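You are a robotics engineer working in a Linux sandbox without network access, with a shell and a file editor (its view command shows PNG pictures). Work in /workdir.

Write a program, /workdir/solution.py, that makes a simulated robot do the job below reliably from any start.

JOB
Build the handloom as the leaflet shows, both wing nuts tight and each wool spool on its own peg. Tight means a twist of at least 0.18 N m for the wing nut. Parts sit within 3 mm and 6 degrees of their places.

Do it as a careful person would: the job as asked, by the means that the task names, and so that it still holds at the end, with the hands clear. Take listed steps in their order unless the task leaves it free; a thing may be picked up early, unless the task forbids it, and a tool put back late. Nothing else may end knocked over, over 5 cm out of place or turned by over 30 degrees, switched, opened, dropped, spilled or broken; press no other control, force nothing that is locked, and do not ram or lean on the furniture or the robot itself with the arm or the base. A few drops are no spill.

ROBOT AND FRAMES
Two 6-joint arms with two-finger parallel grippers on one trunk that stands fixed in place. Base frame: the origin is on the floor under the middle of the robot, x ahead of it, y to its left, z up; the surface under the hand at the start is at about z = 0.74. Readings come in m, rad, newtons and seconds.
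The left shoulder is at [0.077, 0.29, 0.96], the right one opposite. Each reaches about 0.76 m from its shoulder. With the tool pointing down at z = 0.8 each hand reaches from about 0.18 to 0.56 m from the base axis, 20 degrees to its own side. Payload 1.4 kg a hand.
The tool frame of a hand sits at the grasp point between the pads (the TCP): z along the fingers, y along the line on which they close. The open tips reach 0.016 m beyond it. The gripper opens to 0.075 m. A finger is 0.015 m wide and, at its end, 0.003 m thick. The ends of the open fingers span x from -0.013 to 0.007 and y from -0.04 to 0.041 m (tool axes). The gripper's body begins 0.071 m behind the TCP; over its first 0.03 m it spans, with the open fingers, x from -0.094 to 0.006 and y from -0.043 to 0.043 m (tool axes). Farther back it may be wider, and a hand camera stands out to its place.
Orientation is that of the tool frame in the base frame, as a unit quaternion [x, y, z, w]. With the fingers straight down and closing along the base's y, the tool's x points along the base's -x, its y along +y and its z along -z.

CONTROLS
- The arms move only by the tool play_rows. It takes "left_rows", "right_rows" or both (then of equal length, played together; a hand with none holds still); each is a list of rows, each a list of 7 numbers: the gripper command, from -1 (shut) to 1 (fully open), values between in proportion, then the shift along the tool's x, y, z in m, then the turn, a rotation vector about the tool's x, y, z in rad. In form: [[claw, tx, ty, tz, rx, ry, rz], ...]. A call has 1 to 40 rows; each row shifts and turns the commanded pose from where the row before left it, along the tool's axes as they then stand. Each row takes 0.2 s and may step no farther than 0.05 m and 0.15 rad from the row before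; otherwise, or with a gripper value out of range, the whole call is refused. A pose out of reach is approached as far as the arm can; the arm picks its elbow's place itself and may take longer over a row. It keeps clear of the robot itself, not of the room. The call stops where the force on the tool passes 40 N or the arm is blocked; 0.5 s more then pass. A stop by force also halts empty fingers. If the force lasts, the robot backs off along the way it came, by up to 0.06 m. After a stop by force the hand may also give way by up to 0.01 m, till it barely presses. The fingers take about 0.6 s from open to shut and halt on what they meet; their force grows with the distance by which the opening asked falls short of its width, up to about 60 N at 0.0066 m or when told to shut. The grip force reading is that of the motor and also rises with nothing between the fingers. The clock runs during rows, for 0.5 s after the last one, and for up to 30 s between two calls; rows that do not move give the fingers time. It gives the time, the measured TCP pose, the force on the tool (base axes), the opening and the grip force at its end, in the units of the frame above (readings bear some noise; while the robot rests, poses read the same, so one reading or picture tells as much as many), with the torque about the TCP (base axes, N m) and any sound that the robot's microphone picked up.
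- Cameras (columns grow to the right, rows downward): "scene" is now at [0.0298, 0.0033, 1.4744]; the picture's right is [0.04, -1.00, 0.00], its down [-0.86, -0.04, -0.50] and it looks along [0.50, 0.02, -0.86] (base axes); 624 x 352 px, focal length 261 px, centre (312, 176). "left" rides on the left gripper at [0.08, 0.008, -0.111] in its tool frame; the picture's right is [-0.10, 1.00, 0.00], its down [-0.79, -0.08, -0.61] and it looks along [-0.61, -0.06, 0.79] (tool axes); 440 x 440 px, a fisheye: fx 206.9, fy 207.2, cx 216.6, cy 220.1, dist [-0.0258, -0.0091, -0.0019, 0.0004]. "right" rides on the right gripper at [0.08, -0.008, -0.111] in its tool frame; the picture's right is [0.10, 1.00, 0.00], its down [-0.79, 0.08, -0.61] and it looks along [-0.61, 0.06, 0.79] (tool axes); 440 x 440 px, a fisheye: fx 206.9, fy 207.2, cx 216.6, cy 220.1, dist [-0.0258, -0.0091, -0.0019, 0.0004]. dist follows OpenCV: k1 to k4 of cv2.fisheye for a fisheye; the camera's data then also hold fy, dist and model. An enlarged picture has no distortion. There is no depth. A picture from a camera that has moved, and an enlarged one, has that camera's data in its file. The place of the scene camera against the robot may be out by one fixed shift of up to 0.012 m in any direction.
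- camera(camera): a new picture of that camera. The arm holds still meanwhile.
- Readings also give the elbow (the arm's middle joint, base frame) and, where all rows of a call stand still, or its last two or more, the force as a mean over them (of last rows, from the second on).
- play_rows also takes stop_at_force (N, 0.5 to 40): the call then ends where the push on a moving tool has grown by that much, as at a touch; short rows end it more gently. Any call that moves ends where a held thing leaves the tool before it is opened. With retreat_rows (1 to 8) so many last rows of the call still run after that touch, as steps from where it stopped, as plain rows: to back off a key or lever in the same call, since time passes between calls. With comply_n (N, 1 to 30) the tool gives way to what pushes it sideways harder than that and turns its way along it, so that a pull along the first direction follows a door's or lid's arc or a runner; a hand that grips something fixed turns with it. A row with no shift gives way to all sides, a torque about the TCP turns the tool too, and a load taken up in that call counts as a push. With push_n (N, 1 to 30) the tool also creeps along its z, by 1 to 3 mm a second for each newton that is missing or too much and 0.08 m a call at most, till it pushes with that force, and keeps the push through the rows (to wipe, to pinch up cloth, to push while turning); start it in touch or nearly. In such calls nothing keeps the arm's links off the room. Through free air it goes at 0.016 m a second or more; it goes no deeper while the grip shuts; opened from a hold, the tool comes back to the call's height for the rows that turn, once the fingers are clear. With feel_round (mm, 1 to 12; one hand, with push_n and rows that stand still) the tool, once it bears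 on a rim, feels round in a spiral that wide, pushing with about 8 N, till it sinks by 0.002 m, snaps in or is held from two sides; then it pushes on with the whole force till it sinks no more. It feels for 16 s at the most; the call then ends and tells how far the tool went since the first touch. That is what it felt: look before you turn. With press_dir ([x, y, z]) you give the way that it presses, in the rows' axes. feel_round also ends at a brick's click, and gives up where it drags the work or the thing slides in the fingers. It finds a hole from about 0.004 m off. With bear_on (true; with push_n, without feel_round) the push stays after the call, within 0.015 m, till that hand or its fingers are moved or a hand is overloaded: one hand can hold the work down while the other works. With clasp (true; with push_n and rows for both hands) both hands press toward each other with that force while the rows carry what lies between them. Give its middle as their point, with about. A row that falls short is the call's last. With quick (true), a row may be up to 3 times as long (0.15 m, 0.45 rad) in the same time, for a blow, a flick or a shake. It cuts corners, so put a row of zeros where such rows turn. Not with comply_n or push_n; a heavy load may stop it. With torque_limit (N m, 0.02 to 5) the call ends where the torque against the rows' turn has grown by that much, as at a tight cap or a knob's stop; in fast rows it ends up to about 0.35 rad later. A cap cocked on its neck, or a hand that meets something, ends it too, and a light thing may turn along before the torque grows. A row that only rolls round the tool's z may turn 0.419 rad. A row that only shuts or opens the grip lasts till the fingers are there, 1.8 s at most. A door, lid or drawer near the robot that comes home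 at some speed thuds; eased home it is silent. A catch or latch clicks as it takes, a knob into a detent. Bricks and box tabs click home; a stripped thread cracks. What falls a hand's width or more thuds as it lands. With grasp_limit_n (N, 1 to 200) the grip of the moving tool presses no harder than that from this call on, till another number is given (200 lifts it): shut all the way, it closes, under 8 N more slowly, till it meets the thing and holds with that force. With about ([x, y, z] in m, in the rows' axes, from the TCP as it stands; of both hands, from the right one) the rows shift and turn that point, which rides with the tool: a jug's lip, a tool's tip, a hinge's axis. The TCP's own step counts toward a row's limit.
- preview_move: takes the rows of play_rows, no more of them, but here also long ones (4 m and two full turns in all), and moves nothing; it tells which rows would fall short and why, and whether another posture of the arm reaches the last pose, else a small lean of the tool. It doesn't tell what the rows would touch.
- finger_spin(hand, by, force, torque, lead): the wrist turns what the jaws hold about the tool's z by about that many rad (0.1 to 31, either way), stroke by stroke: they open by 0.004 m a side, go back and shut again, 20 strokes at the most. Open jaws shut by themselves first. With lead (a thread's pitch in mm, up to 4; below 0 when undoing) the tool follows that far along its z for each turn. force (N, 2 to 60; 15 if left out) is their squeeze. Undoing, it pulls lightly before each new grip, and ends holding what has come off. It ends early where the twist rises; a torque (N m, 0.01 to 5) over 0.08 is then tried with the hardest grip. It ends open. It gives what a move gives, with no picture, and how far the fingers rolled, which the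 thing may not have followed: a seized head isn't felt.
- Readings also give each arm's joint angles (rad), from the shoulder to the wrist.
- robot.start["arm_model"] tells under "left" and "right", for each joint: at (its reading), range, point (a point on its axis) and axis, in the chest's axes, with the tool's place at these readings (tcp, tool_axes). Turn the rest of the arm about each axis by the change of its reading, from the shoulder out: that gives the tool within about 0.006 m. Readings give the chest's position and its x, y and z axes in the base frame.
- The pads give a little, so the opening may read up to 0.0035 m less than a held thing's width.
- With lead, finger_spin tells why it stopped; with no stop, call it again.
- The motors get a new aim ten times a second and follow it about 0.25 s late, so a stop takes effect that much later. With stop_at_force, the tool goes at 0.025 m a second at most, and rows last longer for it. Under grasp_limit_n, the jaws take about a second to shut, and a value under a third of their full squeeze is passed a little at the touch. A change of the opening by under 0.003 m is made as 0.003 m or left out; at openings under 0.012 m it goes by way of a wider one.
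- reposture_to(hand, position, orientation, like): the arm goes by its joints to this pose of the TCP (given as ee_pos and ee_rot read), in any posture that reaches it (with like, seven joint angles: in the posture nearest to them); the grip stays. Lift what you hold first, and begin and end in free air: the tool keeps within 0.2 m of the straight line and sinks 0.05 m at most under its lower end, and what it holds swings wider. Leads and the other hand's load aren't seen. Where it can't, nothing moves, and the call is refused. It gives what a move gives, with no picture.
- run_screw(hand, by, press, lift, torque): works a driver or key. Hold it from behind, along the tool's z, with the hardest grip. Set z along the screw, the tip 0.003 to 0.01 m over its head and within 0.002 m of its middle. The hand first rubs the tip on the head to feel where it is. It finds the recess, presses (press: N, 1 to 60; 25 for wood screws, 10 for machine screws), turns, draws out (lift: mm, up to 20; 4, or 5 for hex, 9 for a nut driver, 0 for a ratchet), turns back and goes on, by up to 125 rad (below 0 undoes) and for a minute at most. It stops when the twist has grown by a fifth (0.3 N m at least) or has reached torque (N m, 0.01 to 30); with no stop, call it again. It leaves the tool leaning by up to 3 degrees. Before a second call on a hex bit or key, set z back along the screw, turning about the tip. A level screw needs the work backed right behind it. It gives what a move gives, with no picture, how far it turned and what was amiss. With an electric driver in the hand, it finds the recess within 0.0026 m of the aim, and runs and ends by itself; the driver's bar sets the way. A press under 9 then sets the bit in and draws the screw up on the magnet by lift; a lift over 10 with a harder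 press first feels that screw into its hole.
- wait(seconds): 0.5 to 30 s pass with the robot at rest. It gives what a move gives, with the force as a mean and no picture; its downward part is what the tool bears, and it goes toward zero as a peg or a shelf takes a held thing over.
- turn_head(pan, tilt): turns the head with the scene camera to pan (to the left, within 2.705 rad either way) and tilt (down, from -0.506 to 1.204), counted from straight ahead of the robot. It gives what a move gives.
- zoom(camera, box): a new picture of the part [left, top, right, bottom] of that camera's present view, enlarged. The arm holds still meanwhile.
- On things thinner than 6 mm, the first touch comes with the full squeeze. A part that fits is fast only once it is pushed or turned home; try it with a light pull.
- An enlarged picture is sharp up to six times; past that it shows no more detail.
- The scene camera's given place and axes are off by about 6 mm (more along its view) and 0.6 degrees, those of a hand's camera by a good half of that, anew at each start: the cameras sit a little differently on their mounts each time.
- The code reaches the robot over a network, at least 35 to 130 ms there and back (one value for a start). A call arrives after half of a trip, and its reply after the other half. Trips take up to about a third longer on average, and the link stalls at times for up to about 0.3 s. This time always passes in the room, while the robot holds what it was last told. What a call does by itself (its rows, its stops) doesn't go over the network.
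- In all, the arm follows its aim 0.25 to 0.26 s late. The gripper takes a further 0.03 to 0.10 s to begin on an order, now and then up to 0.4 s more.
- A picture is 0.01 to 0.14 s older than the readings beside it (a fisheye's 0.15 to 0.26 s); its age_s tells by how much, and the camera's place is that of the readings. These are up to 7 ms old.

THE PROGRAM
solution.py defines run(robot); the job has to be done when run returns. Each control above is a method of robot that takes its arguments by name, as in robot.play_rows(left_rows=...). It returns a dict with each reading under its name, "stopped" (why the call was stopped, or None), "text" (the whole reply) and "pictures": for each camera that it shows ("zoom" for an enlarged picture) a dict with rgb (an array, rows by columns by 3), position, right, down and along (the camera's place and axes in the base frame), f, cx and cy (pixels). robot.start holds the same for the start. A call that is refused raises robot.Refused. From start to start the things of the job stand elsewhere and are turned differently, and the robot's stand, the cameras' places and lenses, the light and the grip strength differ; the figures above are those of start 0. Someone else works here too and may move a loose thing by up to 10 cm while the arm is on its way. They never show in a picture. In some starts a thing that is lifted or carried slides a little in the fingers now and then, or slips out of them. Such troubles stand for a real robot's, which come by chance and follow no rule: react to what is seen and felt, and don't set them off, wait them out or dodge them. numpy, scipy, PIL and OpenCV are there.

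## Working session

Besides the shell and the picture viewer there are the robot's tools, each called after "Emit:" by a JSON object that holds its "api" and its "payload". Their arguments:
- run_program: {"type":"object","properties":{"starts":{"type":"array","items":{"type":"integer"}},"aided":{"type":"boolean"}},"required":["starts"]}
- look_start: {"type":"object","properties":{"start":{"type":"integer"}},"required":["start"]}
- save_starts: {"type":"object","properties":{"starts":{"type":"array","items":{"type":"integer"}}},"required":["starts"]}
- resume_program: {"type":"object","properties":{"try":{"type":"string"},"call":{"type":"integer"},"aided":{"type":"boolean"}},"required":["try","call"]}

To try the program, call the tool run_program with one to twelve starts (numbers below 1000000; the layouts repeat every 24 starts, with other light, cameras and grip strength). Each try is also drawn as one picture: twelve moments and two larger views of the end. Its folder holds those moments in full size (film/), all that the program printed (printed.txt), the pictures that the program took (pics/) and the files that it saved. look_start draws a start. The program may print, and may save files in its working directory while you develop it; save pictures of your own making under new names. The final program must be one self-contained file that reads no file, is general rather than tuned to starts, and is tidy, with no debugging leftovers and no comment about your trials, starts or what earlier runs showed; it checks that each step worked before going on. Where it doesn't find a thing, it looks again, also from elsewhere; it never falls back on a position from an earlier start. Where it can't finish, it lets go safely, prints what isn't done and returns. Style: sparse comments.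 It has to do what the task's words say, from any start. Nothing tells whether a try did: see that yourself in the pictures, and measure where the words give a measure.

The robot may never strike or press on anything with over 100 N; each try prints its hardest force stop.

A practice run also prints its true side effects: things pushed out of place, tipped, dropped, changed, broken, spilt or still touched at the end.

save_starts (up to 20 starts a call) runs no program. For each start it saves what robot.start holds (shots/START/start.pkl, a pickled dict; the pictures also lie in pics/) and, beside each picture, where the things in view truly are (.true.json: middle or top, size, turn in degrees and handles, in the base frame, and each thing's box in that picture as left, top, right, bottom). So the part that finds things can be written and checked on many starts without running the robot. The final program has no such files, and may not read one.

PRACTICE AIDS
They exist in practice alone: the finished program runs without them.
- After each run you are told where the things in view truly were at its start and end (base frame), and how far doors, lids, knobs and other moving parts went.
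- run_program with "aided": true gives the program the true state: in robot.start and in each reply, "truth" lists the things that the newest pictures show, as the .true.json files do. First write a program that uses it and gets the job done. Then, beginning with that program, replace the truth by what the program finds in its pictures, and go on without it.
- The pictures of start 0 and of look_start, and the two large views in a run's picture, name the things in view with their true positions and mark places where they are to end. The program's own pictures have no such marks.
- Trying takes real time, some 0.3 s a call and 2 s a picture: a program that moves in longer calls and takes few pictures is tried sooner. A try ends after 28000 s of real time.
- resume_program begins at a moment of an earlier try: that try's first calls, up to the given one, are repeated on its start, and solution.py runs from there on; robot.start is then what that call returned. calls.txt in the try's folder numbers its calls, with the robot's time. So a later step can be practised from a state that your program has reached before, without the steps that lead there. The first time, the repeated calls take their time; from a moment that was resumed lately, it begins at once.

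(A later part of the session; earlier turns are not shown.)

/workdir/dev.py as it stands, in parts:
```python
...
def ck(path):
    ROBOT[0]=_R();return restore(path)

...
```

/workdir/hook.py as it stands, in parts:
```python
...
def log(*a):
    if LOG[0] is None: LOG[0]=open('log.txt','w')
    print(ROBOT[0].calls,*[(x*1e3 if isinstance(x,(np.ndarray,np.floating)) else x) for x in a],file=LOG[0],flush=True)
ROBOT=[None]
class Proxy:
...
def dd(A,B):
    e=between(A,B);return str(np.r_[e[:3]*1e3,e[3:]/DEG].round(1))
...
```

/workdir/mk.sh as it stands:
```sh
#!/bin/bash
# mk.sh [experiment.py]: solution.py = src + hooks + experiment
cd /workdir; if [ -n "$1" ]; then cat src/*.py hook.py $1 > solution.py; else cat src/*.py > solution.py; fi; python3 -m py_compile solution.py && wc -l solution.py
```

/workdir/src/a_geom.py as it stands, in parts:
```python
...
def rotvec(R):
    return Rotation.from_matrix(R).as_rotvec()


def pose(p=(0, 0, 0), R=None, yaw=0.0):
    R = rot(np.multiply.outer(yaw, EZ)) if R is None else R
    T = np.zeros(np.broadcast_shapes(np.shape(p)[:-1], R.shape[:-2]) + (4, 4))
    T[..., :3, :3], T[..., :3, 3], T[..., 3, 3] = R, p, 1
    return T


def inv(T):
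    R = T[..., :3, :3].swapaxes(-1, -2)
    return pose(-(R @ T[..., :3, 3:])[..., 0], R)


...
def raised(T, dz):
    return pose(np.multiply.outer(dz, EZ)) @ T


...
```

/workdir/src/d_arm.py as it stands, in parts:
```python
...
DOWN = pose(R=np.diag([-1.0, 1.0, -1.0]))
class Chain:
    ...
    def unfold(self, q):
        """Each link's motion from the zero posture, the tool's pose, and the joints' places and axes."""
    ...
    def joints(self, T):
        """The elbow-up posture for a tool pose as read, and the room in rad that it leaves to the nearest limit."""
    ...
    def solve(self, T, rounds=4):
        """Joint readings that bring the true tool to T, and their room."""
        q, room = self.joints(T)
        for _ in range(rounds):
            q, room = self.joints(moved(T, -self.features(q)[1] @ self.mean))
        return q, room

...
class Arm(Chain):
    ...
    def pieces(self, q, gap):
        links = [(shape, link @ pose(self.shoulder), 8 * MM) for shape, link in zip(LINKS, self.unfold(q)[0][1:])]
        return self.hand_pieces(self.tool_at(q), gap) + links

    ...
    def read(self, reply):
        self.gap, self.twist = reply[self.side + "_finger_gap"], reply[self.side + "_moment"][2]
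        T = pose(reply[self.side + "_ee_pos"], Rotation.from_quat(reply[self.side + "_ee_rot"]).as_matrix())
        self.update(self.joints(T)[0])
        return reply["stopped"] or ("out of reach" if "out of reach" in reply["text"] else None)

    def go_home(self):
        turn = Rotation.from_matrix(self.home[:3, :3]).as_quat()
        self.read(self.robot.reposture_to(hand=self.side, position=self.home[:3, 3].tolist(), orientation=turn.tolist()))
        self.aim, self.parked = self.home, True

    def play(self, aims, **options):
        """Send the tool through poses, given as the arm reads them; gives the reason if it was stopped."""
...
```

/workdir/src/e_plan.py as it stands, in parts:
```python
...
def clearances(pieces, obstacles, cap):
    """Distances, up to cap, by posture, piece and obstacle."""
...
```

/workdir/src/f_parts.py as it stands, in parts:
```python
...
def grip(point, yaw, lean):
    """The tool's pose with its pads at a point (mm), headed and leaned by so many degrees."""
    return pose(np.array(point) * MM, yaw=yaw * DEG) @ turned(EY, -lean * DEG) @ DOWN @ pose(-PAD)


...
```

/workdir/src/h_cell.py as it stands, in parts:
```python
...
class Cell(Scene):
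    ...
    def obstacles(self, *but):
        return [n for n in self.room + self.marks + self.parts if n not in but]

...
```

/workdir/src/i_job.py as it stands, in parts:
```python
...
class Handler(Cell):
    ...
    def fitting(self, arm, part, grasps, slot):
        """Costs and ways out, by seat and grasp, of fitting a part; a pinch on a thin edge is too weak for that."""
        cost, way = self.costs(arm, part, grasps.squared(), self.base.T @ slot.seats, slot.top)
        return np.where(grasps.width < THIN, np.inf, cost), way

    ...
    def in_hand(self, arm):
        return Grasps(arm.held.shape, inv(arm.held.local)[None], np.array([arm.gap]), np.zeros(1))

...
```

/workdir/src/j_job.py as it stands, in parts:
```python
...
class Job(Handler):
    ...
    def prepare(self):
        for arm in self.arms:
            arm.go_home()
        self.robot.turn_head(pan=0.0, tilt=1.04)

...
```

View /workdir/v/m.png

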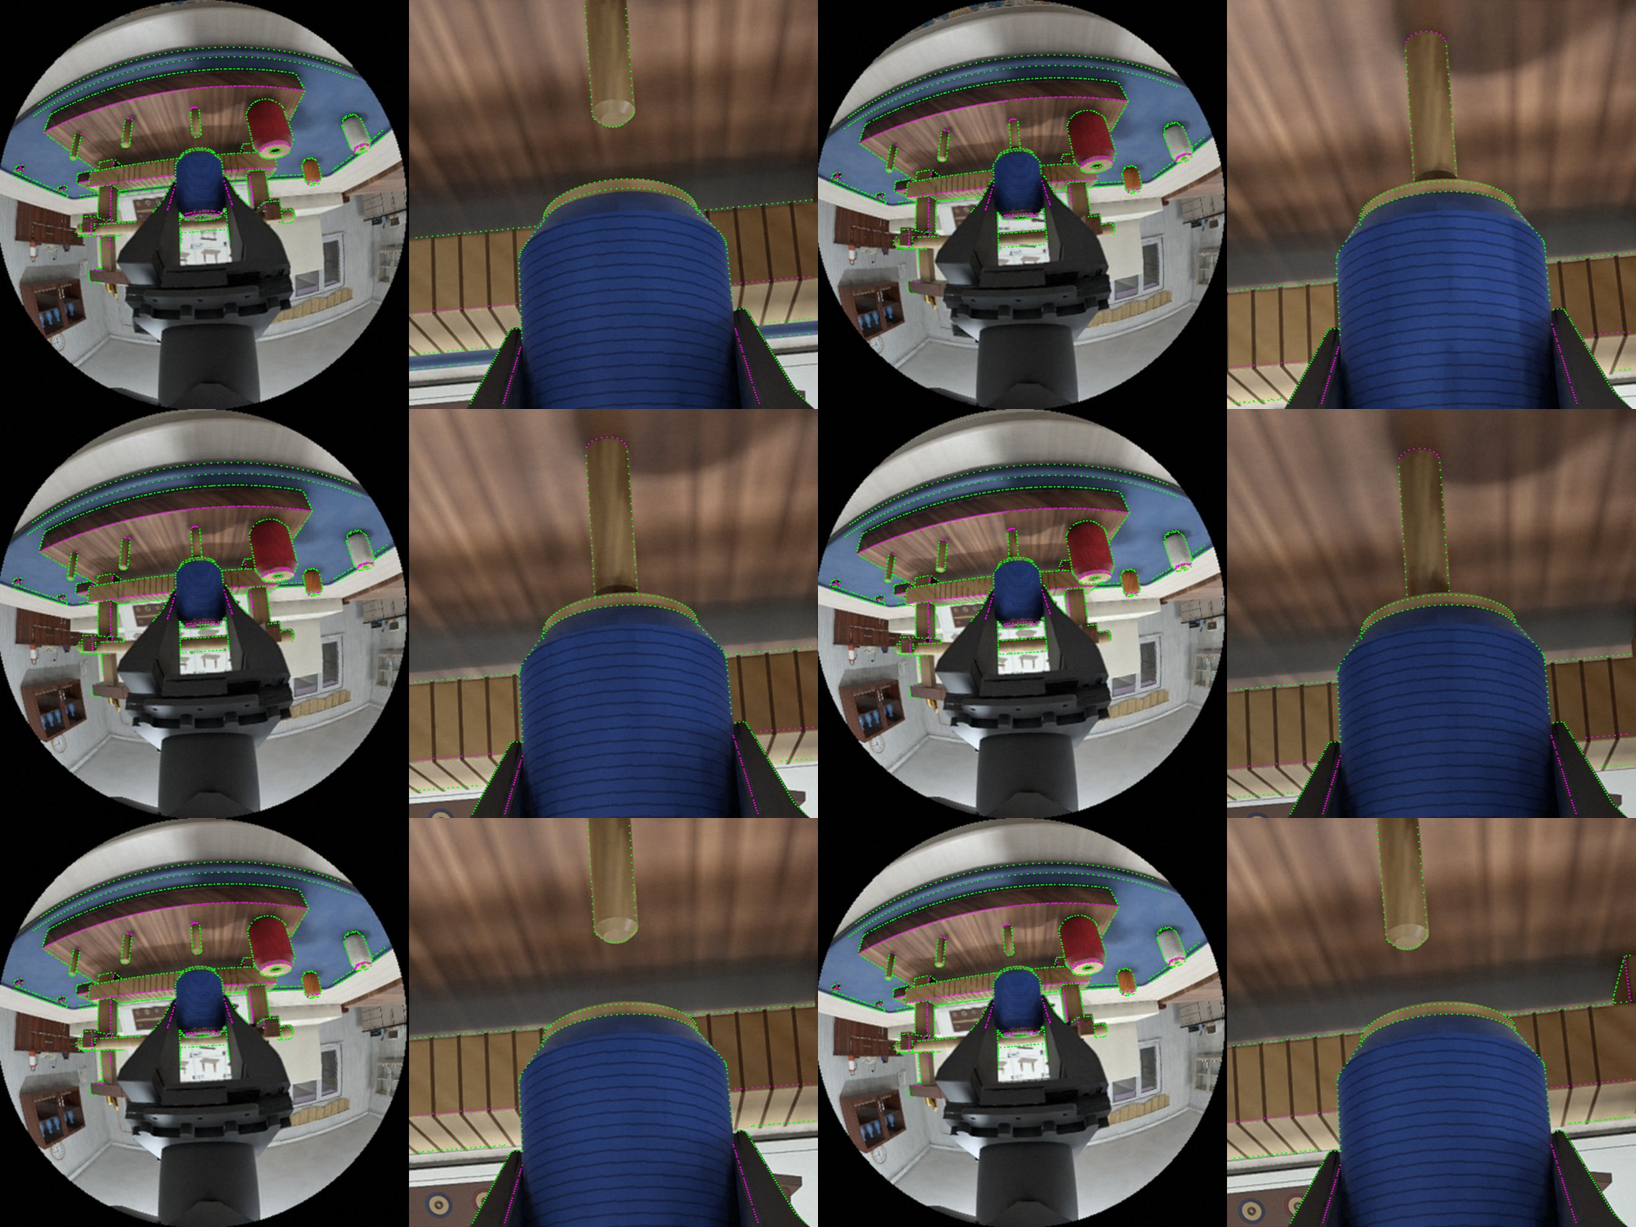

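```bash
cd /workdir && sed -n '1154,1163p' runs/032_start6/calls.txt | cut -c1-220; cat > /tmp/t.py <<'EOF'
from dev import *
job=ck('/workdir/runs/032_start6/ck1146.pkl');arm=job.arms[0];part=arm.held;slot=job.slots[10]
print(arm.low,arm.high)
cost,way=(x[:,0] for x in job.fitting(arm,part,job.in_hand(arm),slot));print(cost)
seat=slot.seats[cost.argmin()]
for h in (.048,.034,.023,0):
    T=raised(job.base.T@seat@inv(part.local),h);q,room=arm.solve(T)
    d=clearances(arm.pieces(q[None],arm.gap),job.obstacles(part),.06)[0]
    print(q,'%.2f'%room,T[:3,3]*1e3,T[:3,2],[(i,job.obstacles(part)[j].name,round(d[i,j]*1e3)) for i,j in enumerate(d.argmin(1))])
    print('   ',arm.unfold(q)[2][[2,3,5]].round(3).tolist())
EOF
./py /tmp/t.py
```

```text
1154 1768.8 s camera
1155 1768.8 s zoom
1156 1772.0 s play_rows
1157 1772.0 s camera
1158 1772.1 s zoom
1159 1775.9 s play_rows
1160 1776.0 s camera
1161 1776.0 s zoom
1162 1779.4 s play_rows
1163 1779.6 s camera
[-2.44 -1.4   0.17 -1.49  0.17 -1.92] [2.88 1.92 2.91 1.49 2.97 1.92]
[0.05 0.05 0.68  inf  inf  inf  inf  inf  inf  inf  inf  inf  inf  inf  inf  inf  inf  inf  inf  inf  inf 1.09 0.45 0.06]
[1.15 0.67 1.46 0.62 2.21 0.99] 0.75 [ 334.66 -104.64  853.78] [ 0.65 -0.   -0.76] [(0, 'bracket', 28), (1, 'rod', 34), (2, 'bracket', 25), (3, 'top beam', 34), (4, 'top beam', 41), (5, 'stand', 13), (6, 'stand', 44), (7, 'stand', 60), (8, 'stand', 60)]
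    [[0.136, 0.132, 1.166], [0.234, -0.086, 1.087], [0.27, -0.112, 0.992]]
[1.15 0.69 1.49 0.58 2.21 0.99] 0.75 [ 334.66 -104.64  839.78] [ 0.65 -0.   -0.76] [(0, 'base', 27), (1, 'base', 27), (2, 'bracket', 22), (3, 'rod', 34), (4, 'top beam', 41), (5, 'stand', 13), (6, 'stand', 42), (7, 'stand', 60), (8, 'stand', 60)]
    [[0.137, 0.128, 1.163], [0.234, -0.086, 1.073], [0.269, -0.113, 0.978]]
[1.15 0.71 1.5  0.54 2.21 0.99] 0.75 [ 334.66 -104.64  828.78] [ 0.65 -0.   -0.76] [(0, 'base', 19), (1, 'base', 19), (2, 'bracket', 20), (3, 'rod', 31), (4, 'bracket', 37), (5, 'stand', 13), (6, 'stand', 43), (7, 'stand', 60), (8, 'stand', 60)]
    [[0.139, 0.125, 1.16], [0.234, -0.087, 1.062], [0.269, -0.113, 0.967]]
[1.15 0.75 1.53 0.47 2.21 0.99] 0.75 [ 334.66 -104.64  805.78] [ 0.65 -0.   -0.76] [(0, 'base', 14), (1, 'base', 14), (2, 'bracket', 14), (3, 'rod', 27), (4, 'bracket', 24), (5, 'stand', 13), (6, 'stand', 46), (7, 'stand', 60), (8, 'stand', 51)]
    [[0.142, 0.118, 1.153], [0.234, -0.087, 1.039], [0.269, -0.113, 0.944]]
```

```bash
cd /workdir && cat > x/keep.py <<'EOF'
@guarded
def run(robot):
    ROBOT[0]=Proxy(robot);job=Job(ROBOT[0]);job.prepare();arm=job.arms[0]
    T0=pose((0.36,0.0,1.0),yaw=-0.3)@DOWN
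    arm.read(robot.reposture_to(hand='left',position=T0[:3,3].tolist(),orientation=Rotation.from_matrix(T0[:3,:3]).as_quat().tolist()));arm.aim=T0
    def rows(Ts):
        out=[];A=arm.aim
        for T in Ts:
            s=inv(A)@T;out.append([1.0]+s[:3,3].tolist()+rotvec(s[:3,:3]).tolist());A=T
        return out
    for y,z,yaw,lean in ((-.105,.83,0,40),(0.1,.83,0,40),(0.1,.83,0,0),(0.1,.79,0,20),(0.1,.87,0,40),(0.1,.9,0,40),(0.1,.83,-60,20),(0.0,.80,-90,0),(0.2,.80,0,-20)):
        G=grip((0,0,0),yaw,lean);G[:3,3]=0
        xs=np.linspace(0.38,0.19,39);Ts=[pose((x,y,z))@G for x in xs]
        r=robot.preview_move(left_rows=rows([raised(Ts[0],.1)]+Ts))
        log(y,z,yaw,lean,r['text'][:900])
        Q,room=arm.joints(np.array(Ts));d=clearances(arm.pieces(Q,.075),[job.room[0]],.1)[:,:,0]
        log([(k+2,round(d[k].min()*1e3),int(d[k].argmin())) for k in range(0,39,2)])
    G=grip((0,0,0),0,40);G[:3,3]=0
    for x in (0.345,0.335,0.325,0.315):
        for z in (0.9,0.86,0.83,0.81):
            T=pose((x,0.1,z))@G;arm.play([T]*3)
            d=clearances(arm.pieces(arm.q[None],.075),[job.room[0]],.1)[0,:,0]
            log(x,z,dd(T,arm.unfold(arm.q)[1]),'%.0f'%(d.min()*1e3),ROBOT[0].last['left_force'],ROBOT[0].text[:200].replace('\n',' | '))
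        arm.play([pose((x,0.1,.93))@G])
EOF
./mk.sh x/keep.py
```

```text
2001 solution.py
```

Emit:
{"api": "run_program", "payload": {"starts": [3], "aided": true}}

```text
start 3: the program ran to its end; ended at 4 s after 4 calls; force stops 0; side effects: none; picture: runs/033_start3/film.png
truly, at the start (base frame, m): loom post middle [0.568, -0.154, 0.846], turned -90.0 degrees; forked bracket middle [0.55, 0.239, 0.756], turned -2.0 degrees; loom post middle [0.64, -0.154, 0.846], turned -90.0 degrees; forked bracket middle [0.64, 0.307, 0.756], turned -126.0 degrees; thick lower beam middle [0.642, 0.046, 0.765], turned -90.0 degrees; heddle rod middle [0.519, -0.273, 0.761], turned 0.0 degrees; dark top beam middle [0.572, 0.046, 0.762], turned -90.0 degrees; red wool spool middle [0.313, 0.097, 0.765], turned 169.0 degrees; blue wool spool middle [0.314, 0.33, 0.765], turned 27.0 degrees; cream wool spool middle [0.445, 0.329, 0.771], turned -63.0 degrees; orange wool spool middle [0.429, 0.264, 0.771], turned -33.0 degrees; wing nut middle [0.324, -0.123, 0.75], turned 71.0 degrees; wing nut middle [0.559, -0.225, 0.756], turned 159.0 degrees; loom base middle [0.444, 0.046, 0.774], turned -90.0 degrees; blue tray middle [0.519, 0.046, 0.753], turned -90.0 degrees
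truly, at the end (base frame, m): loom post middle [0.568, -0.154, 0.846], turned -90.0 degrees; forked bracket middle [0.55, 0.239, 0.756], turned -2.0 degrees; loom post middle [0.64, -0.154, 0.846], turned -90.0 degrees; forked bracket middle [0.64, 0.307, 0.756], turned -126.0 degrees; thick lower beam middle [0.642, 0.046, 0.765], turned -90.0 degrees; heddle rod middle [0.519, -0.273, 0.761], turned 0.0 degrees; dark top beam middle [0.572, 0.046, 0.762], turned -90.0 degrees; red wool spool middle [0.313, 0.097, 0.765], turned 169.0 degrees; blue wool spool middle [0.314, 0.33, 0.765], turned 27.0 degrees; cream wool spool middle [0.445, 0.329, 0.771], turned -63.0 degrees; orange wool spool middle [0.429, 0.264, 0.771], turned -33.0 degrees; wing nut middle [0.324, -0.123, 0.75], turned 71.0 degrees; wing nut middle [0.559, -0.225, 0.756], turned 159.0 degrees
EXC Refused('it found no way there; nothing moved')
```

```bash
cd /workdir && python3 - <<'EOF'
s=open('x/keep.py').read()
s=s.replace("job.prepare();arm=job.arms[0]","job.arms[1].go_home();arm=job.arms[0]")
a=s.index("    arm.read(robot.reposture_to");b=s.index("    def rows")
s=s[:a]+"    arm.play([T0]*3)\n"+s[b:]
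open('x/keep.py','w').write(s)
EOF
./mk.sh x/keep.py
```

```text
2001 solution.py
```

Emit:
{"api": "run_program", "payload": {"starts": [1], "aided": true}}

```text
start 1: the program ran to its end; ended at 27 s after 31 calls; force stops 0; side effects: none; picture: runs/034_start1/film.png
truly, at the start (base frame, m): loom post middle [0.554, -0.29, 0.846], turned -90.0 degrees; forked bracket middle [0.589, 0.097, 0.756], turned -88.0 degrees; loom post middle [0.626, -0.29, 0.846], turned -90.0 degrees; forked bracket middle [0.584, 0.197, 0.756], turned 89.0 degrees; thick lower beam middle [0.628, -0.09, 0.765], turned -90.0 degrees; heddle rod middle [0.505, -0.409, 0.761], turned 0.0 degrees; dark top beam middle [0.558, -0.09, 0.762], turned -90.0 degrees; red wool spool middle [0.454, 0.093, 0.771], turned -155.0 degrees; blue wool spool middle [0.359, 0.108, 0.771], turned 104.0 degrees; cream wool spool middle [0.354, 0.222, 0.771], turned -59.0 degrees; orange wool spool middle [0.497, 0.256, 0.771], turned 134.0 degrees; wing nut middle [0.503, -0.32, 0.756], turned -28.0 degrees; wing nut middle [0.482, -0.51, 0.75], turned 68.0 degrees; loom base middle [0.43, -0.09, 0.774], turned -90.0 degrees; blue tray middle [0.505, -0.09, 0.753], turned -90.0 degrees
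truly, at the end (base frame, m): loom post middle [0.554, -0.29, 0.846], turned -90.0 degrees; forked bracket middle [0.589, 0.097, 0.756], turned -88.0 degrees; loom post middle [0.626, -0.29, 0.846], turned -90.0 degrees; forked bracket middle [0.584, 0.197, 0.756], turned 89.0 degrees; thick lower beam middle [0.628, -0.09, 0.765], turned -90.0 degrees; heddle rod middle [0.505, -0.409, 0.761], turned 0.0 degrees; dark top beam middle [0.558, -0.09, 0.762], turned -90.0 degrees; red wool spool middle [0.454, 0.093, 0.771], turned -155.0 degrees; blue wool spool middle [0.359, 0.108, 0.771], turned 104.0 degrees; cream wool spool middle [0.354, 0.222, 0.771], turned -59.0 degrees; orange wool spool middle [0.497, 0.256, 0.771], turned 134.0 degrees; wing nut middle [0.503, -0.32, 0.756], turned -28.0 degrees; wing nut middle [0.482, -0.51, 0.75], turned 68.0 degrees; loom base middle [0.43, -0.09, 0.774], turned -90.0 degrees; blue tray middle [0.505, -0.09, 0.753], turned -90.0 degrees
```

```bash
cd /workdir && cat runs/034_start1/log.txt | cut -c1-700
```

```text
2 TEXT left hand out of reach, approached as far as the arm can: row 2 (row 2: joint 4 at its end (1 is at the shoulder); short by 0.011 m and 0.017 rad)
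2 -0.105 0.83 0 40 left hand would fall short: row 15, 16, 17, 18, 19, 20, 21, 22, 23, 24, 25, 26, 27, 28, 29, 30, 31, 32, 33, 34, 35, 36, 37, 38, 39, 40 (row 15: the arm would meet the robot's body; short by 0.005 m and 0.0 rad; no clear posture reaches the last pose from here; it does with the tool turned by [-0.14, 0.192, -0.122] rad about the base axes)
2 [(2, 42, 6), (4, 44, 6), (6, 39, 5), (8, 29, 5), (10, 19, 5), (12, 9, 5), (14, -1, 5), (16, -11, 5), (18, -21, 5), (20, -31, 5), (22, -38, 5), (24, -40, 5), (26, -42, 5), (28, -43, 5), (30, -43, 5), (32, -43, 5), (34, -43, 5), (36, -43, 5), (38, -43, 5), (40, -43, 5)]
2 0.1 0.83 0 40 left hand would fall short: row 15, 16, 17, 18, 19, 20, 21, 22, 23, 24, 25, 26, 27, 28, 29, 30, 31, 32, 33, 34, 35, 36, 37, 38, 39, 40 (row 15: the arm would meet the robot's body; short by 0.004 m and 0.0 rad; no clear posture reaches the last pose from here; it does with the tool turned by [-0.14, 0.192, -0.122] rad about the base axes)
2 [(2, 59, 5), (4, 49, 5), (6, 39, 5), (8, 29, 5), (10, 19, 5), (12, 9, 5), (14, -1, 5), (16, -11, 5), (18, -21, 5), (20, -31, 5), (22, -38, 5), (24, -40, 5), (26, -42, 5), (28, -43, 5), (30, -43, 5), (32, -43, 5), (34, -43, 5), (36, -43, 5), (38, -43, 5), (40, -43, 5)]
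2 0.1 0.83 0 0 every row is in reach
2 [(2, 45, 6), (4, 48, 6), (6, 45, 6), (8, 45, 6), (10, 48, 6), (12, 50, 6), (14, 49, 6), (16, 50, 5), (18, 44, 5), (20, 40, 5), (22, 40, 5), (24, 40, 5), (26, 40, 5), (28, 40, 5), (30, 40, 5), (32, 40, 5), (34, 40, 5), (36, 39, 3), (38, 29, 3), (40, 19, 3)]
2 0.1 0.79 0 20 left hand would fall short: row 23, 24, 25, 26, 27, 28, 29, 30, 31, 32, 33, 34, 35, 36, 37, 38, 39, 40 (row 23: the arm would meet the robot's body; short by 0.007 m and 0.0 rad; no clear posture reaches the last pose from here; it does with the tool turned by [-0.175, 0.192, -0.07] rad about the base axes)
2 [(2, 50, 6), (4, 50, 6), (6, 52, 6), (8, 48, 5), (10, 38, 5), (12, 28, 5), (14, 18, 5), (16, 8, 5), (18, -2, 5), (20, -12, 5), (22, -22, 5), (24, -27, 5), (26, -32, 5), (28, -35, 5), (30, -37, 5), (32, -37, 5), (34, -37, 5), (36, -37, 5), (38, -37, 5), (40, -37, 5)]
2 0.1 0.87 0 40 every row is in reach
2 [(2, 59, 5), (4, 49, 5), (6, 39, 5), (8, 29, 5), (10, 19, 5), (12, 9, 5), (14, 2, 5), (16, 0, 5), (18, -2, 5), (20, -3, 5), (22, -3, 5), (24, -3, 5), (26, -3, 5), (28, -3, 5), (30, -3, 5), (32, -3, 5), (34, -3, 5), (36, -3, 5), (38, -3, 5), (40, -3, 5)]
2 0.1 0.9 0 40 every row is in reach
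2 [(2, 59, 5), (4, 49, 5), (6, 39, 5), (8, 32, 5), (10, 30, 5), (12, 28, 5), (14, 27, 5), (16, 27, 5), (18, 27, 5), (20, 27, 5), (22, 27, 5), (24, 27, 5), (26, 27, 5), (28, 27, 5), (30, 27, 5), (32, 27, 5), (34, 27, 5), (36, 23, 2), (38, 20, 0), (40, 15, 1)]
2 0.1 0.83 -60 20 left hand would fall short: row 36, 37, 38, 39, 40 (row 36: the arm would meet the robot's body; short by 0.005 m and 0.0 rad; no clear posture reaches the last pose from here)
2 [(2, 56, 6), (4, 59, 6), (6, 61, 6), (8, 63, 6), (10, 66, 6), (12, 68, 6), (14, 69, 6), (16, 71, 6), (18, 63, 3), (20, 53, 3), (22, 43, 3), (24, 33, 3), (26, 23, 3), (28, 13, 3), (30, 3, 3), (32, -5, 3), (34, -14, 3), (36, -19, 3), (38, -24, 3), (40, -32, 3)]
2 0.0 0.8 -90 0 left hand would fall short: row 33, 34, 35, 36, 37, 38, 39, 40 (row 33: the arm would meet the robot's body; short by 0.003 m and 0.0 rad; no clear posture reaches the last pose from here)
2 [(2, 45, 6), (4, 45, 6), (6, 48, 6), (8, 46, 6), (10, 44, 6), (12, 43, 6), (14, 45, 6), (16, 47, 6), (18, 46, 6), (20, 43, 6), (22, 42, 6), (24, 41, 3), (26, 31, 3), (28, 21, 3), (30, 11, 3), (32, 1, 3), (34, -9, 3), (36, -19, 3), (38, -29, 3), (40, -39, 3)]
2 0.2 0.8 0 -20 every row is in reach
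2 [(2, 45, 6), (4, 47, 6), (6, 47, 6), (8, 44, 6), (10, 45, 6), (12, 48, 6), (14, 47, 6), (16, 43, 6), (18, 46, 6), (20, 49, 6), (22, 47, 6), (24, 45, 6), (26, 46, 5), (28, 39, 5), (30, 34, 5), (32, 34, 5), (34, 34, 5), (36, 34, 5), (38, 29, 1), (40, 19, 1)]
3 0.345 0.9 [ 2.6 -0.2 -4.2  0.3  1.2 -0.8] 31 [2.6, -3.4, 0.8] time_s: 4.9 | left_ee_pos: [0.3476, 0.0998, 0.8958] | left_ee_rot: [0.007, 0.943, 0.0, 0.332] | left_force: [2.6, -3.4, 0.8] | left_mean force: [3.96, -4.04, 0.18] | left_moment: [-0.01, 0.03, -0.04] | left_finge
4 0.345 0.86 [ 3.9 -2.4  4.3 -0.4  0.4 -0.9] 28 [1.2, -0.1, 2.7] time_s: 6.1 | left_ee_pos: [0.3489, 0.0976, 0.8643] | left_ee_rot: [0.006, 0.941, -0.006, 0.339] | left_force: [1.2, -0.1, 2.7] | left_mean force: [0.52, -0.14, 3.12] | left_moment: [0.05, 0.06, -0.06] | left_fin
5 0.345 0.83 [ 2.  -1.4  3.1 -0.2  0.6 -0.8] 26 [-0.2, -0.2, 2.0] time_s: 7.2 | left_ee_pos: [0.347, 0.0986, 0.8331] | left_ee_rot: [0.006, 0.941, -0.004, 0.337] | left_force: [-0.2, -0.2, 2.0] | left_mean force: [0.41, -0.01, 2.76] | left_moment: [0.01, 0.09, -0.04] | left_fin
6 0.345 0.81 [ 2.  -1.7  2.4 -0.2  0.6 -0.8] 26 [1.2, -0.5, 1.6] time_s: 8.4 | left_ee_pos: [0.347, 0.0983, 0.8124] | left_ee_rot: [0.006, 0.941, -0.004, 0.337] | left_force: [1.2, -0.5, 1.6] | left_mean force: [0.53, -0.36, 2.82] | left_moment: [0.0, 0.06, -0.05] | left_finge
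8 0.335 0.9 [ 1.1 -1.7  1.6 -0.3  0.7 -0.9] 32 [1.6, -0.7, 2.2] time_s: 10.7 | left_ee_pos: [0.3361, 0.0983, 0.9016] | left_ee_rot: [0.007, 0.942, -0.005, 0.336] | left_force: [1.6, -0.7, 2.2] | left_mean force: [1.52, -0.15, 2.45] | left_moment: [0.04, 0.07, -0.1] | left_fin
9 0.335 0.86 [ 1.  -2.8  3.7 -0.2  0.7 -0.9] 15 [0.5, 0.1, 1.3] time_s: 11.9 | left_ee_pos: [0.336, 0.0972, 0.8637] | left_ee_rot: [0.007, 0.942, -0.004, 0.336] | left_force: [0.5, 0.1, 1.3] | left_mean force: [1.7, -0.38, 2.39] | left_moment: [0.04, 0.05, -0.04] | left_finge
10 0.335 0.83 [ 0.8 -3.2  3.4 -0.3  0.7 -0.9] 15 [0.1, 0.5, 1.9] time_s: 13.0 | left_ee_pos: [0.3358, 0.0968, 0.8334] | left_ee_rot: [0.007, 0.942, -0.005, 0.336] | left_force: [0.1, 0.5, 1.9] | left_mean force: [0.59, 0.61, 2.67] | left_moment: [0.04, 0.07, -0.06] | left_fing
11 0.335 0.81 [ 0.7 -3.2  2.7 -0.3  0.6 -1. ] 15 [0.0, 0.6, 2.9] time_s: 14.2 | left_ee_pos: [0.3357, 0.0968, 0.8127] | left_ee_rot: [0.007, 0.941, -0.005, 0.337] | left_force: [0.0, 0.6, 2.9] | left_mean force: [0.5, -0.45, 3.04] | left_moment: [0.03, 0.06, -0.07] | left_fing
13 0.325 0.9 [ 2.7 -1.   0.6 -0.4  0.6 -0.9] 29 [1.0, -0.4, 3.0] time_s: 16.5 | left_ee_pos: [0.3277, 0.099, 0.9006] | left_ee_rot: [0.006, 0.941, -0.006, 0.337] | left_force: [1.0, -0.4, 3.0] | left_mean force: [1.73, -0.05, 2.63] | left_moment: [0.09, 0.07, -0.08] | left_fin
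14 0.325 0.86 [ 1.2 -1.3 -0.3 -0.4  0.6 -0.9] 5 [1.4, 0.7, 2.7] time_s: 17.7 | left_ee_pos: [0.3262, 0.0987, 0.8597] | left_ee_rot: [0.006, 0.941, -0.006, 0.337] | left_force: [1.4, 0.7, 2.7] | left_mean force: [1.11, 0.17, 2.85] | left_moment: [0.02, 0.08, -0.06] | left_fing
15 0.325 0.83 [ 1.7 -2.4 -0.7 -0.4  0.6 -0.9] 6 [0.0, 0.0, 2.6] time_s: 18.9 | left_ee_pos: [0.3267, 0.0976, 0.8293] | left_ee_rot: [0.006, 0.941, -0.006, 0.337] | left_force: [0.0, 0.0, 2.6] | left_mean force: [0.85, -0.39, 3.04] | left_moment: [0.04, 0.05, -0.05] | left_fin
16 0.325 0.81 [ 0.8 -1.9  1.  -0.2  0.7 -0.8] 5 [0.5, 0.0, 1.4] time_s: 20.0 | left_ee_pos: [0.3258, 0.0981, 0.811] | left_ee_rot: [0.006, 0.942, -0.004, 0.336] | left_force: [0.5, 0.0, 1.4] | left_mean force: [0.77, -0.44, 2.6] | left_moment: [0.04, 0.08, -0.06] | left_finge
18 0.315 0.9 [ 2.  -2.4  1.1 -0.2  0.6 -0.8] 30 [1.4, 0.6, 3.2] time_s: 22.4 | left_ee_pos: [0.317, 0.0976, 0.9011] | left_ee_rot: [0.006, 0.941, -0.004, 0.337] | left_force: [1.4, 0.6, 3.2] | left_mean force: [1.26, 0.17, 2.98] | left_moment: [0.06, 0.1, -0.09] | left_finger
19 0.315 0.86 [ 1.9 -3.   2.3 -0.2  0.7 -0.8] -4 [0.4, 0.1, 2.6] time_s: 23.5 | left_ee_pos: [0.3169, 0.097, 0.8623] | left_ee_rot: [0.006, 0.942, -0.004, 0.336] | left_force: [0.4, 0.1, 2.6] | left_mean force: [0.64, 0.64, 2.26] | left_moment: [0.05, 0.05, -0.07] | left_finge
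20 0.315 0.83 [ 1.8 -2.9  5.2 -0.2  0.7 -0.8] -4 [2.0, -0.2, 2.2] time_s: 24.7 | left_ee_pos: [0.3168, 0.0971, 0.8352] | left_ee_rot: [0.006, 0.942, -0.004, 0.336] | left_force: [2.0, -0.2, 2.2] | left_mean force: [0.46, -0.11, 2.52] | left_moment: [0.04, 0.06, -0.02] | left_fi
21 TEXT left hand out of reach, approached as far as the arm can: row 1 (row 1: the arm would meet the robot's body; short by 0.02 m and 0.0 rad)
21 0.315 0.81 [ 1.8 -2.8 25.2 -0.2  0.7 -0.8] -4 [-0.6, -1.0, 1.9] time_s: 25.4 | left_ee_pos: [0.3168, 0.0972, 0.8352] | left_ee_rot: [0.006, 0.942, -0.004, 0.336] | left_force: [-0.6, -1.0, 1.9] | left_moment: [0.03, 0.05, -0.02] | left_finger_gap: 0.0751 | left_grasp_force: 0
```

```bash
cd /workdir && for s in 2 3 5 6 9 13 14 18 20 23; do echo "== $s $(grep offset runs/032_start$s/log.txt | tail -1)"; grep -E "plan .*spool|gate 30|SETBACK .* spool" runs/032_start$s/log.txt | sed -E 's/ +/ /g' | awk '{ if($2=="plan") printf "\n  %s %s %s %s lean%s%s ", $1,$3,$5,$6,$(NF-5),$(NF-3); else if($2=="gate") printf "g%.0f ",$5; else printf "X " }'; echo; done; ls runs/032_start6/film
```

```text
== 2 

  1142 red left 0.1 lean737.28-675.59] g22 
  1180 blue left 0.1 lean[-342.02-939.69] g23 
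  1218 cream left 0.1 lean[-342.02-939.69] g24 
  1257 orange left 0.1 lean[-342.02-939.69] g23 
== 3 

  1207 red right 0.1 lean737.28-675.59] g22 
  1247 blue left 0.1 lean[-342.02-939.69] g23 
  1297 cream left 0.1 lean642.79-766.04] X 
  1311 cream left 0.2 lean642.79-766.04] g23 
  1351 orange left 0.1 lean642.79-766.04] g21 
== 5 

  1048 red left 0.1 lean[-342.02-939.69] g23 
  1087 blue left 0.1 lean[-342.02-939.69] g23 
  1123 cream left 0.1 lean[-342.02-939.69] g23 
  1154 orange right 0.2 lean537.3-843.39] g28 g23 
== 6 

  1096 red left 0.1 lean819.15-573.58] g22 
  1132 blue left 0.1 lean642.79-766.04] g34 g39 X X g35 g37 g33 g36 g29 g34 X X g35 X X 
  1347 blue left 0.3 lean819.15-573.58] X X X 
== 9 

  1741 red left 0.1 lean[-342.02-939.69] g24 
  1788 blue left 0.1 lean[-342.02-939.69] g25 
  1830 cream left 0.1 lean[-342.02-939.69] g23 
  1872 orange left 0.1 lean737.28-675.59] X X X X 
  1954 orange left 0.2 lean819.15-573.58] X X X X X 
== 13 

  1401 red left 0.1 lean[-342.02-939.69] g23 
  1436 blue left 0.1 lean[-342.02-939.69] g22 
  1475 cream left 0.1 lean[-342.02-939.69] g22 
  1517 orange left 0.1 lean819.15-573.58] g28 g25 
== 14 

  1238 red left 0.1 lean737.28-675.59] g23 
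  1276 blue left 0.1 lean[-342.02-939.69] g23 
  1311 cream left 0.1 lean[-342.02-939.69] g23 
  1347 orange left 0.1 lean642.79-766.04] g32 g29 g34 g37 X X g36 g35 X X g35 X X 
  1553 orange right 0.1 lean819.15-573.58] X X X 
== 18 

  1042 red left 0.1 lean819.15-573.58] g23 
  1085 blue left 0.7 lean737.28-675.59] g28 g24 
  1128 cream left 0.4 lean737.28-675.59] g23 
  1168 orange left 0.7 lean819.15-573.58] g27 
== 20 

  1228 red left 0.1 lean[-342.02-939.69] g24 
  1264 blue left 0.1 lean737.28-675.59] X X X 
  1325 blue right 0.2 lean737.28-675.59] g23 
  1365 cream left 0.1 lean[-342.02-939.69] g23 
  1403 orange left 0.1 lean642.79-766.04] g31 g31 g31 g32 g31 g31 X X g31 g29 g31 g31 g32 g32 X X g28 g32 g31 g32 g32 g30 X X 
  1728 orange left 0.1 lean[-342.02-939.69] g24 
== 23 

  1304 red left 0.1 lean737.28-675.59] g24 
  1351 blue left 0.1 lean819.15-573.58] g22 X 
00_0s.png
01_55s.png
02_141s.png
03_225s.png
04_372s.png
05_580s.png
06_895s.png
07_1104s.png
08_1324s.png
09_1634s.png
10_2013s.png
11_2132s.png
```

View /workdir/runs/032_start6/film.png

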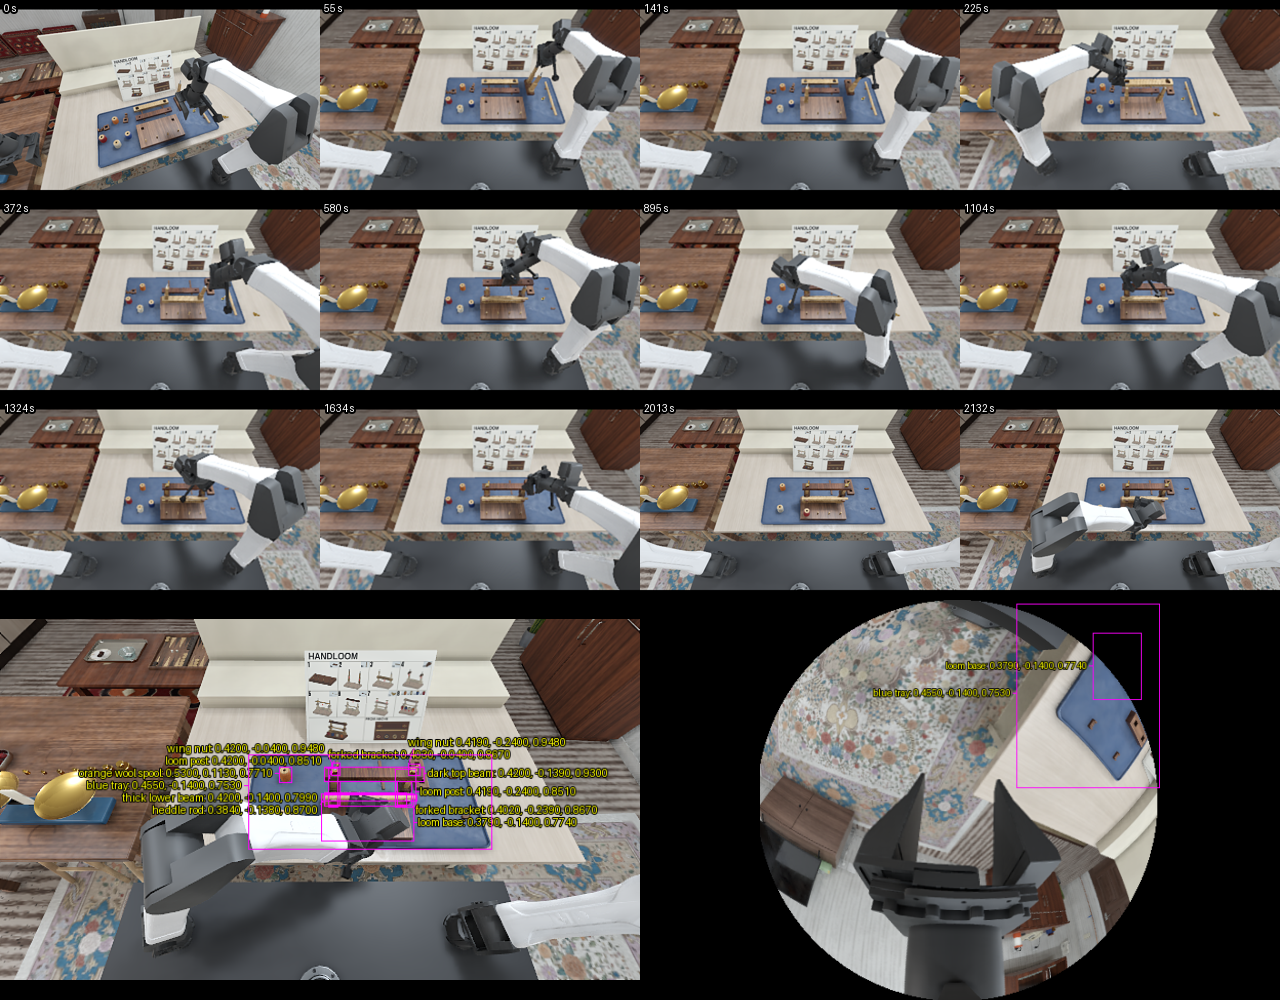

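```bash
cd /workdir && for x in "9 1907 1912" "14 1569 1580" "20 1279 1283" "23 1376 1396"; do set -- $x; echo "=== $1"; ./L 032 $1 $2 $3 250 | grep -v " look " | uniq | head -22; done
```

```text
=== 9
1907 steer [0.14 -3.99 -8.12]
1907 SETBACK orange spool the left hand does not come to its place
1909 TEXT left hand out of reach, approached as far as the arm can: row 10 (row 10: joint 4 at its end (1 is at the shoulder); short by 0.018 m and 0.052 rad)
1909 move l 52 miss [84.3 -8.1 40.4 9.3 4.7 -6.1] F [3.7, 4.7, 2.2] gap 35.4
1909 SETBACK orange spool the left arm fell short: out of reach
1910 move l 4 miss [-2.5 -1.9 -2. -0.3 0 -0.2] F [1.32, 4.68, 1.87] gap 35.4
=== 14
1570 deliver 0.1 0
1571 TEXT right hand out of reach, approached as far as the arm can: row 16 (row 16: the arm would meet the robot's body; short by 0.006 m and 0.052 rad)
1571 move r 13 miss [-2.2 -2.3 3.9 -1.4 1.7 2.7] F [-0.9, -2.9, 2.6] gap 35.0
1571 SETBACK orange spool the right arm fell short: out of reach
1573 move r 37 miss [-7.6 -1.8 -5.7 0 -0.1 -0.7] F [0.71, 1.75, -0.13] gap 35.0
=== 20
1279 deliver 0.1 0
1281 TEXT left hand out of reach, approached as far as the arm can: row 28 (row 28: the arm would meet the robot's body; short by 0.005 m and 0.0 rad)
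1281 move l 65 miss [-2.9 -1.1 5.3 -0.3 0.2 -0.2] F [0.5, -0.3, 4.3] gap 35.2
1281 SETBACK blue spool the left arm fell short: out of reach
1283 move l 37 miss [-4.4 2.1 -0.6 1.1 0.1 0.6] F [0.81, -1.73, -0.07] gap 35.2
=== 23
1377 steer [-0.27 -0.08 -1.65]
1378 move l 7 miss [-0.5 -0.1 -1.5 0.2 0.1 -0.1] F [0.41, 0.5, 2.7] gap 35.0
1380 gate 30.0 1.1016480752534554 22.002351622430027
1381 move l 9 miss [-0.1 -0.2 3.6 -0.2 -0.2 0.3] F [-0.46, 1.41, 4.81] gap 35.0
1383 down 0.9245275990743135 0.647598348228362
1386 TEXT left hand out of reach, approached as far as the arm can: row 11 (row 11: the arm would meet the robot's body; short by 0.005 m and 0.0 rad)
1386 move l 10 miss [5.5 -3.6 -5.9 -0.1 -0.1 -0.1] F [3.3, -2.0, -2.7] gap 49.2
1386 SETBACK blue spool the left arm fell short: out of reach
1388 move l 46 miss [-6.6 2.6 1.1 0.3 0.3 0.3] F [0.05, -2.78, -1.43] gap 49.2
```

```bash
cd /workdir && ./L 032 0 1015 1075 250 | grep -v " move " | tail -32; echo; for x in "0 283 299" "2 258 268" "18 232 242"; do set -- $x; echo "=== $1"; ./L 032 $1 $2 $3 250 | grep -E "plan|gap 0|steer|SETB|look" | tail -5; grep -E "plan .*bracket|set down" runs/032_start$1/log.txt | sed -E 's/ +/ /g'; done
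```

```text
1015 stroke right n 18 turn -90 to go 0.5 gap 39.3 39.3 idle 0.07 [0.01, 0.04, 0.02, 0.04, 0.01, 0.01, 0.04, -0.02, -0.04]
1020 look r agree 0.85 tool [-0.1 0.1 0.1 0 0 0] base [0.07 -0.19] nut 187/0.95 d[0.1 -0.2 -0.2 0 0 2.1]est-true [-2.2 -7.6 -0.6] tilt 0.0/0
1020 round [0.34 0.3 0.26] 0
1020 heading 50 lean 3 across 2
1031 stroke right n 18 turn -89 to go 0.1 gap 15.8 14.7 idle 0.07 [0.02, 0.02, 0.08, 0.02, -0.04, 0.1, -0.04, 0.12, 0.18, 0.2]
1036 look r agree 0.85 tool [0.2 0 0.2 0 -0.1 0.1] base [-1.07 0.22] nut 194/0.87 d[-2. -0.2 0.1 0 0 21.6]est-true [-1.1 -6.8 -0.9] tilt 0.0/0
1036 round [1.57 0.65 0.28] 0
1036 heading 53 lean 3 across 68
1039 look r agree 0.85 tool [-0.4 0.7 -0.3 0 0.1 0.1] base [-0.27 -0.03] nut 190/0.90 d[-0.1 -0.1 -0.1 0 0 1.4]est-true [-1.3 -6.9 -0.9] tilt 0.0/0
1039 round [-0.18 1.71 -1.07] 0
1039 heading 75 lean 3 across 89
1041 stroke right n 23 turn -8 to go -0.2 gap 39.4 39.4 idle 0.07 [0.48]
1046 look r agree 0.75 tool [0.2 -0.7 -0.3 -0.1 -0.1 0] base [-2.14 1.12] nut 215/0.48 d[-0.8 -1. 2.8 1.2 2.9 133.7]est-true [3. -8.5 1.9] tilt 2.5/0 ['nut 0.48', 'top beam 0.46']
1046 inspect [4.31 -0.92 2.79] [1.4, 3.1, 135.4] 0.48 215
1046 SETBACK right wing nut the right wing nut is not in its seat
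1055 find nut 0.47 [261.87 137.29 771.7]
1062 find nut 0.44 [278.13 -20.62 771.7]
1065 look r agree 0.84 tool [1.2 -0.2 1. 0.4 0.1 -0.3] base [-3.36 1.43] nut 165/0.77 d[-2.8 1.4 -9.6 -0.5 -2.1 160]est-true [0.4 -6.3 -2.3] tilt 1.5/0
1065 inspect [0.7 0.04 -9.57] [-0.5, -2.2, 160.1] 0.77 165
1065 SETBACK right wing nut the right wing nut is not in its seat
1074 plan right wing nut left 1.3 nut [361.41 -95.24 936.44] [0 0 13.5] [0 737.28 -675.59] skew 0 0

=== 0
297 look l agree 0.68 tool [0.6 -0.3 -0.1 0 -0.1 0] base [0 0] bracket 374/0.56 d[0 0.1 0 0 0 -0.3]est-true [17.9 -2.2 0.6] tilt 0.1/0
297 steer [-0.99 0.11 -0.8]
298 gap 0.0 16.0
298 SETBACK left bracket the bracket is not in the fingers
299 move l 6 miss [0.9 -0.2 -0.5 0 -0.2 0] F [4.77, 1.49, -4.25] gap 0.0
233 plan right bracket left 1.4 bracket [495.93 168.7 745.94] [-46.5 0. 15.18] [ 537.3 0. -843.39] skew 0 0
281 plan left bracket left 7.3 bracket [438.5 339.88 746.04] [-46.5 0. 15.36] [-642.79 -0. -766.04] skew 0 0
308 plan left bracket left 4.2 bracket [428.09 334.64 746. ] [-46.6 0. 17.36] [ 0. -642.79 -766.04] skew 0 1
=== 2
266 look l agree 0.92 tool [0 0.3 0 0 0 0] base [0 0] bracket 428/0.98 d[-3.6 -1.1 0 0 0 0.1]est-true [0.8 20.8 0.2] tilt 0.3/0
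266 steer [-0.54 -2.07 1.19]
267 gap 0.0 6.7
267 SETBACK left bracket the bracket is not in the fingers
268 move l 5 miss [-0.7 -0.2 -5.7 0.1 0.7 0.1] F [-4.12, 0.27, -2.3] gap 0.0
196 plan right bracket right 3.0 bracket [375.73 312.49 745.98] [-46.6 0. 17.39] [ 0. 737.28 -675.59] skew 0 0
239 plan left bracket left 7.2 bracket [569.55 300.95 745.98] [-46.6 0. 16.84] [-323.74 -271.65 -906.31] skew 50 0
277 plan left bracket left 1.4 bracket [569.64 315.57 746. ] [-46.5 0. 15.36] [ 642.79 0. -766.04] skew 0 0
=== 18
237 steer [-1.07 0 -0.72]
240 look l agree 0.89 tool [0.1 0 0 0 0 0] base [0 0] bracket 445/0.96 d[-0.1 0.1 0 0 0 0.2]est-true [-1.9 8. 0.3] tilt 0.1/0
240 steer [0.47 0.27 -1.84]
241 gap 0.0156 6.7
241 SETBACK left bracket the bracket is not in the fingers
181 plan right bracket right 6.1 bracket [452.72 68.85 745.95] [-46.5 0. 14.38] [ 300.71 -198.29 -932.88] skew 12 1
228 plan left bracket left 7.1 bracket [481.34 191.39 745.89] [-46.6 0. 16.84] [-323.74 -271.65 -906.31] skew 50 1
253 plan left bracket left 7.1 bracket [480.79 190.77 745.9 ] [-46.6 0. 16.84] [-323.74 -271.65 -906.31] skew 50 0
267 set down [419.42 116.2 745.99] 1.6
278 plan left bracket right 1.7 bracket [420.17 117. 745.96] [-46.5 0. 15.18] [ 537.3 0. -843.39] skew 0 0
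731 set down [444.69 147.64 745.98] 1.6
```

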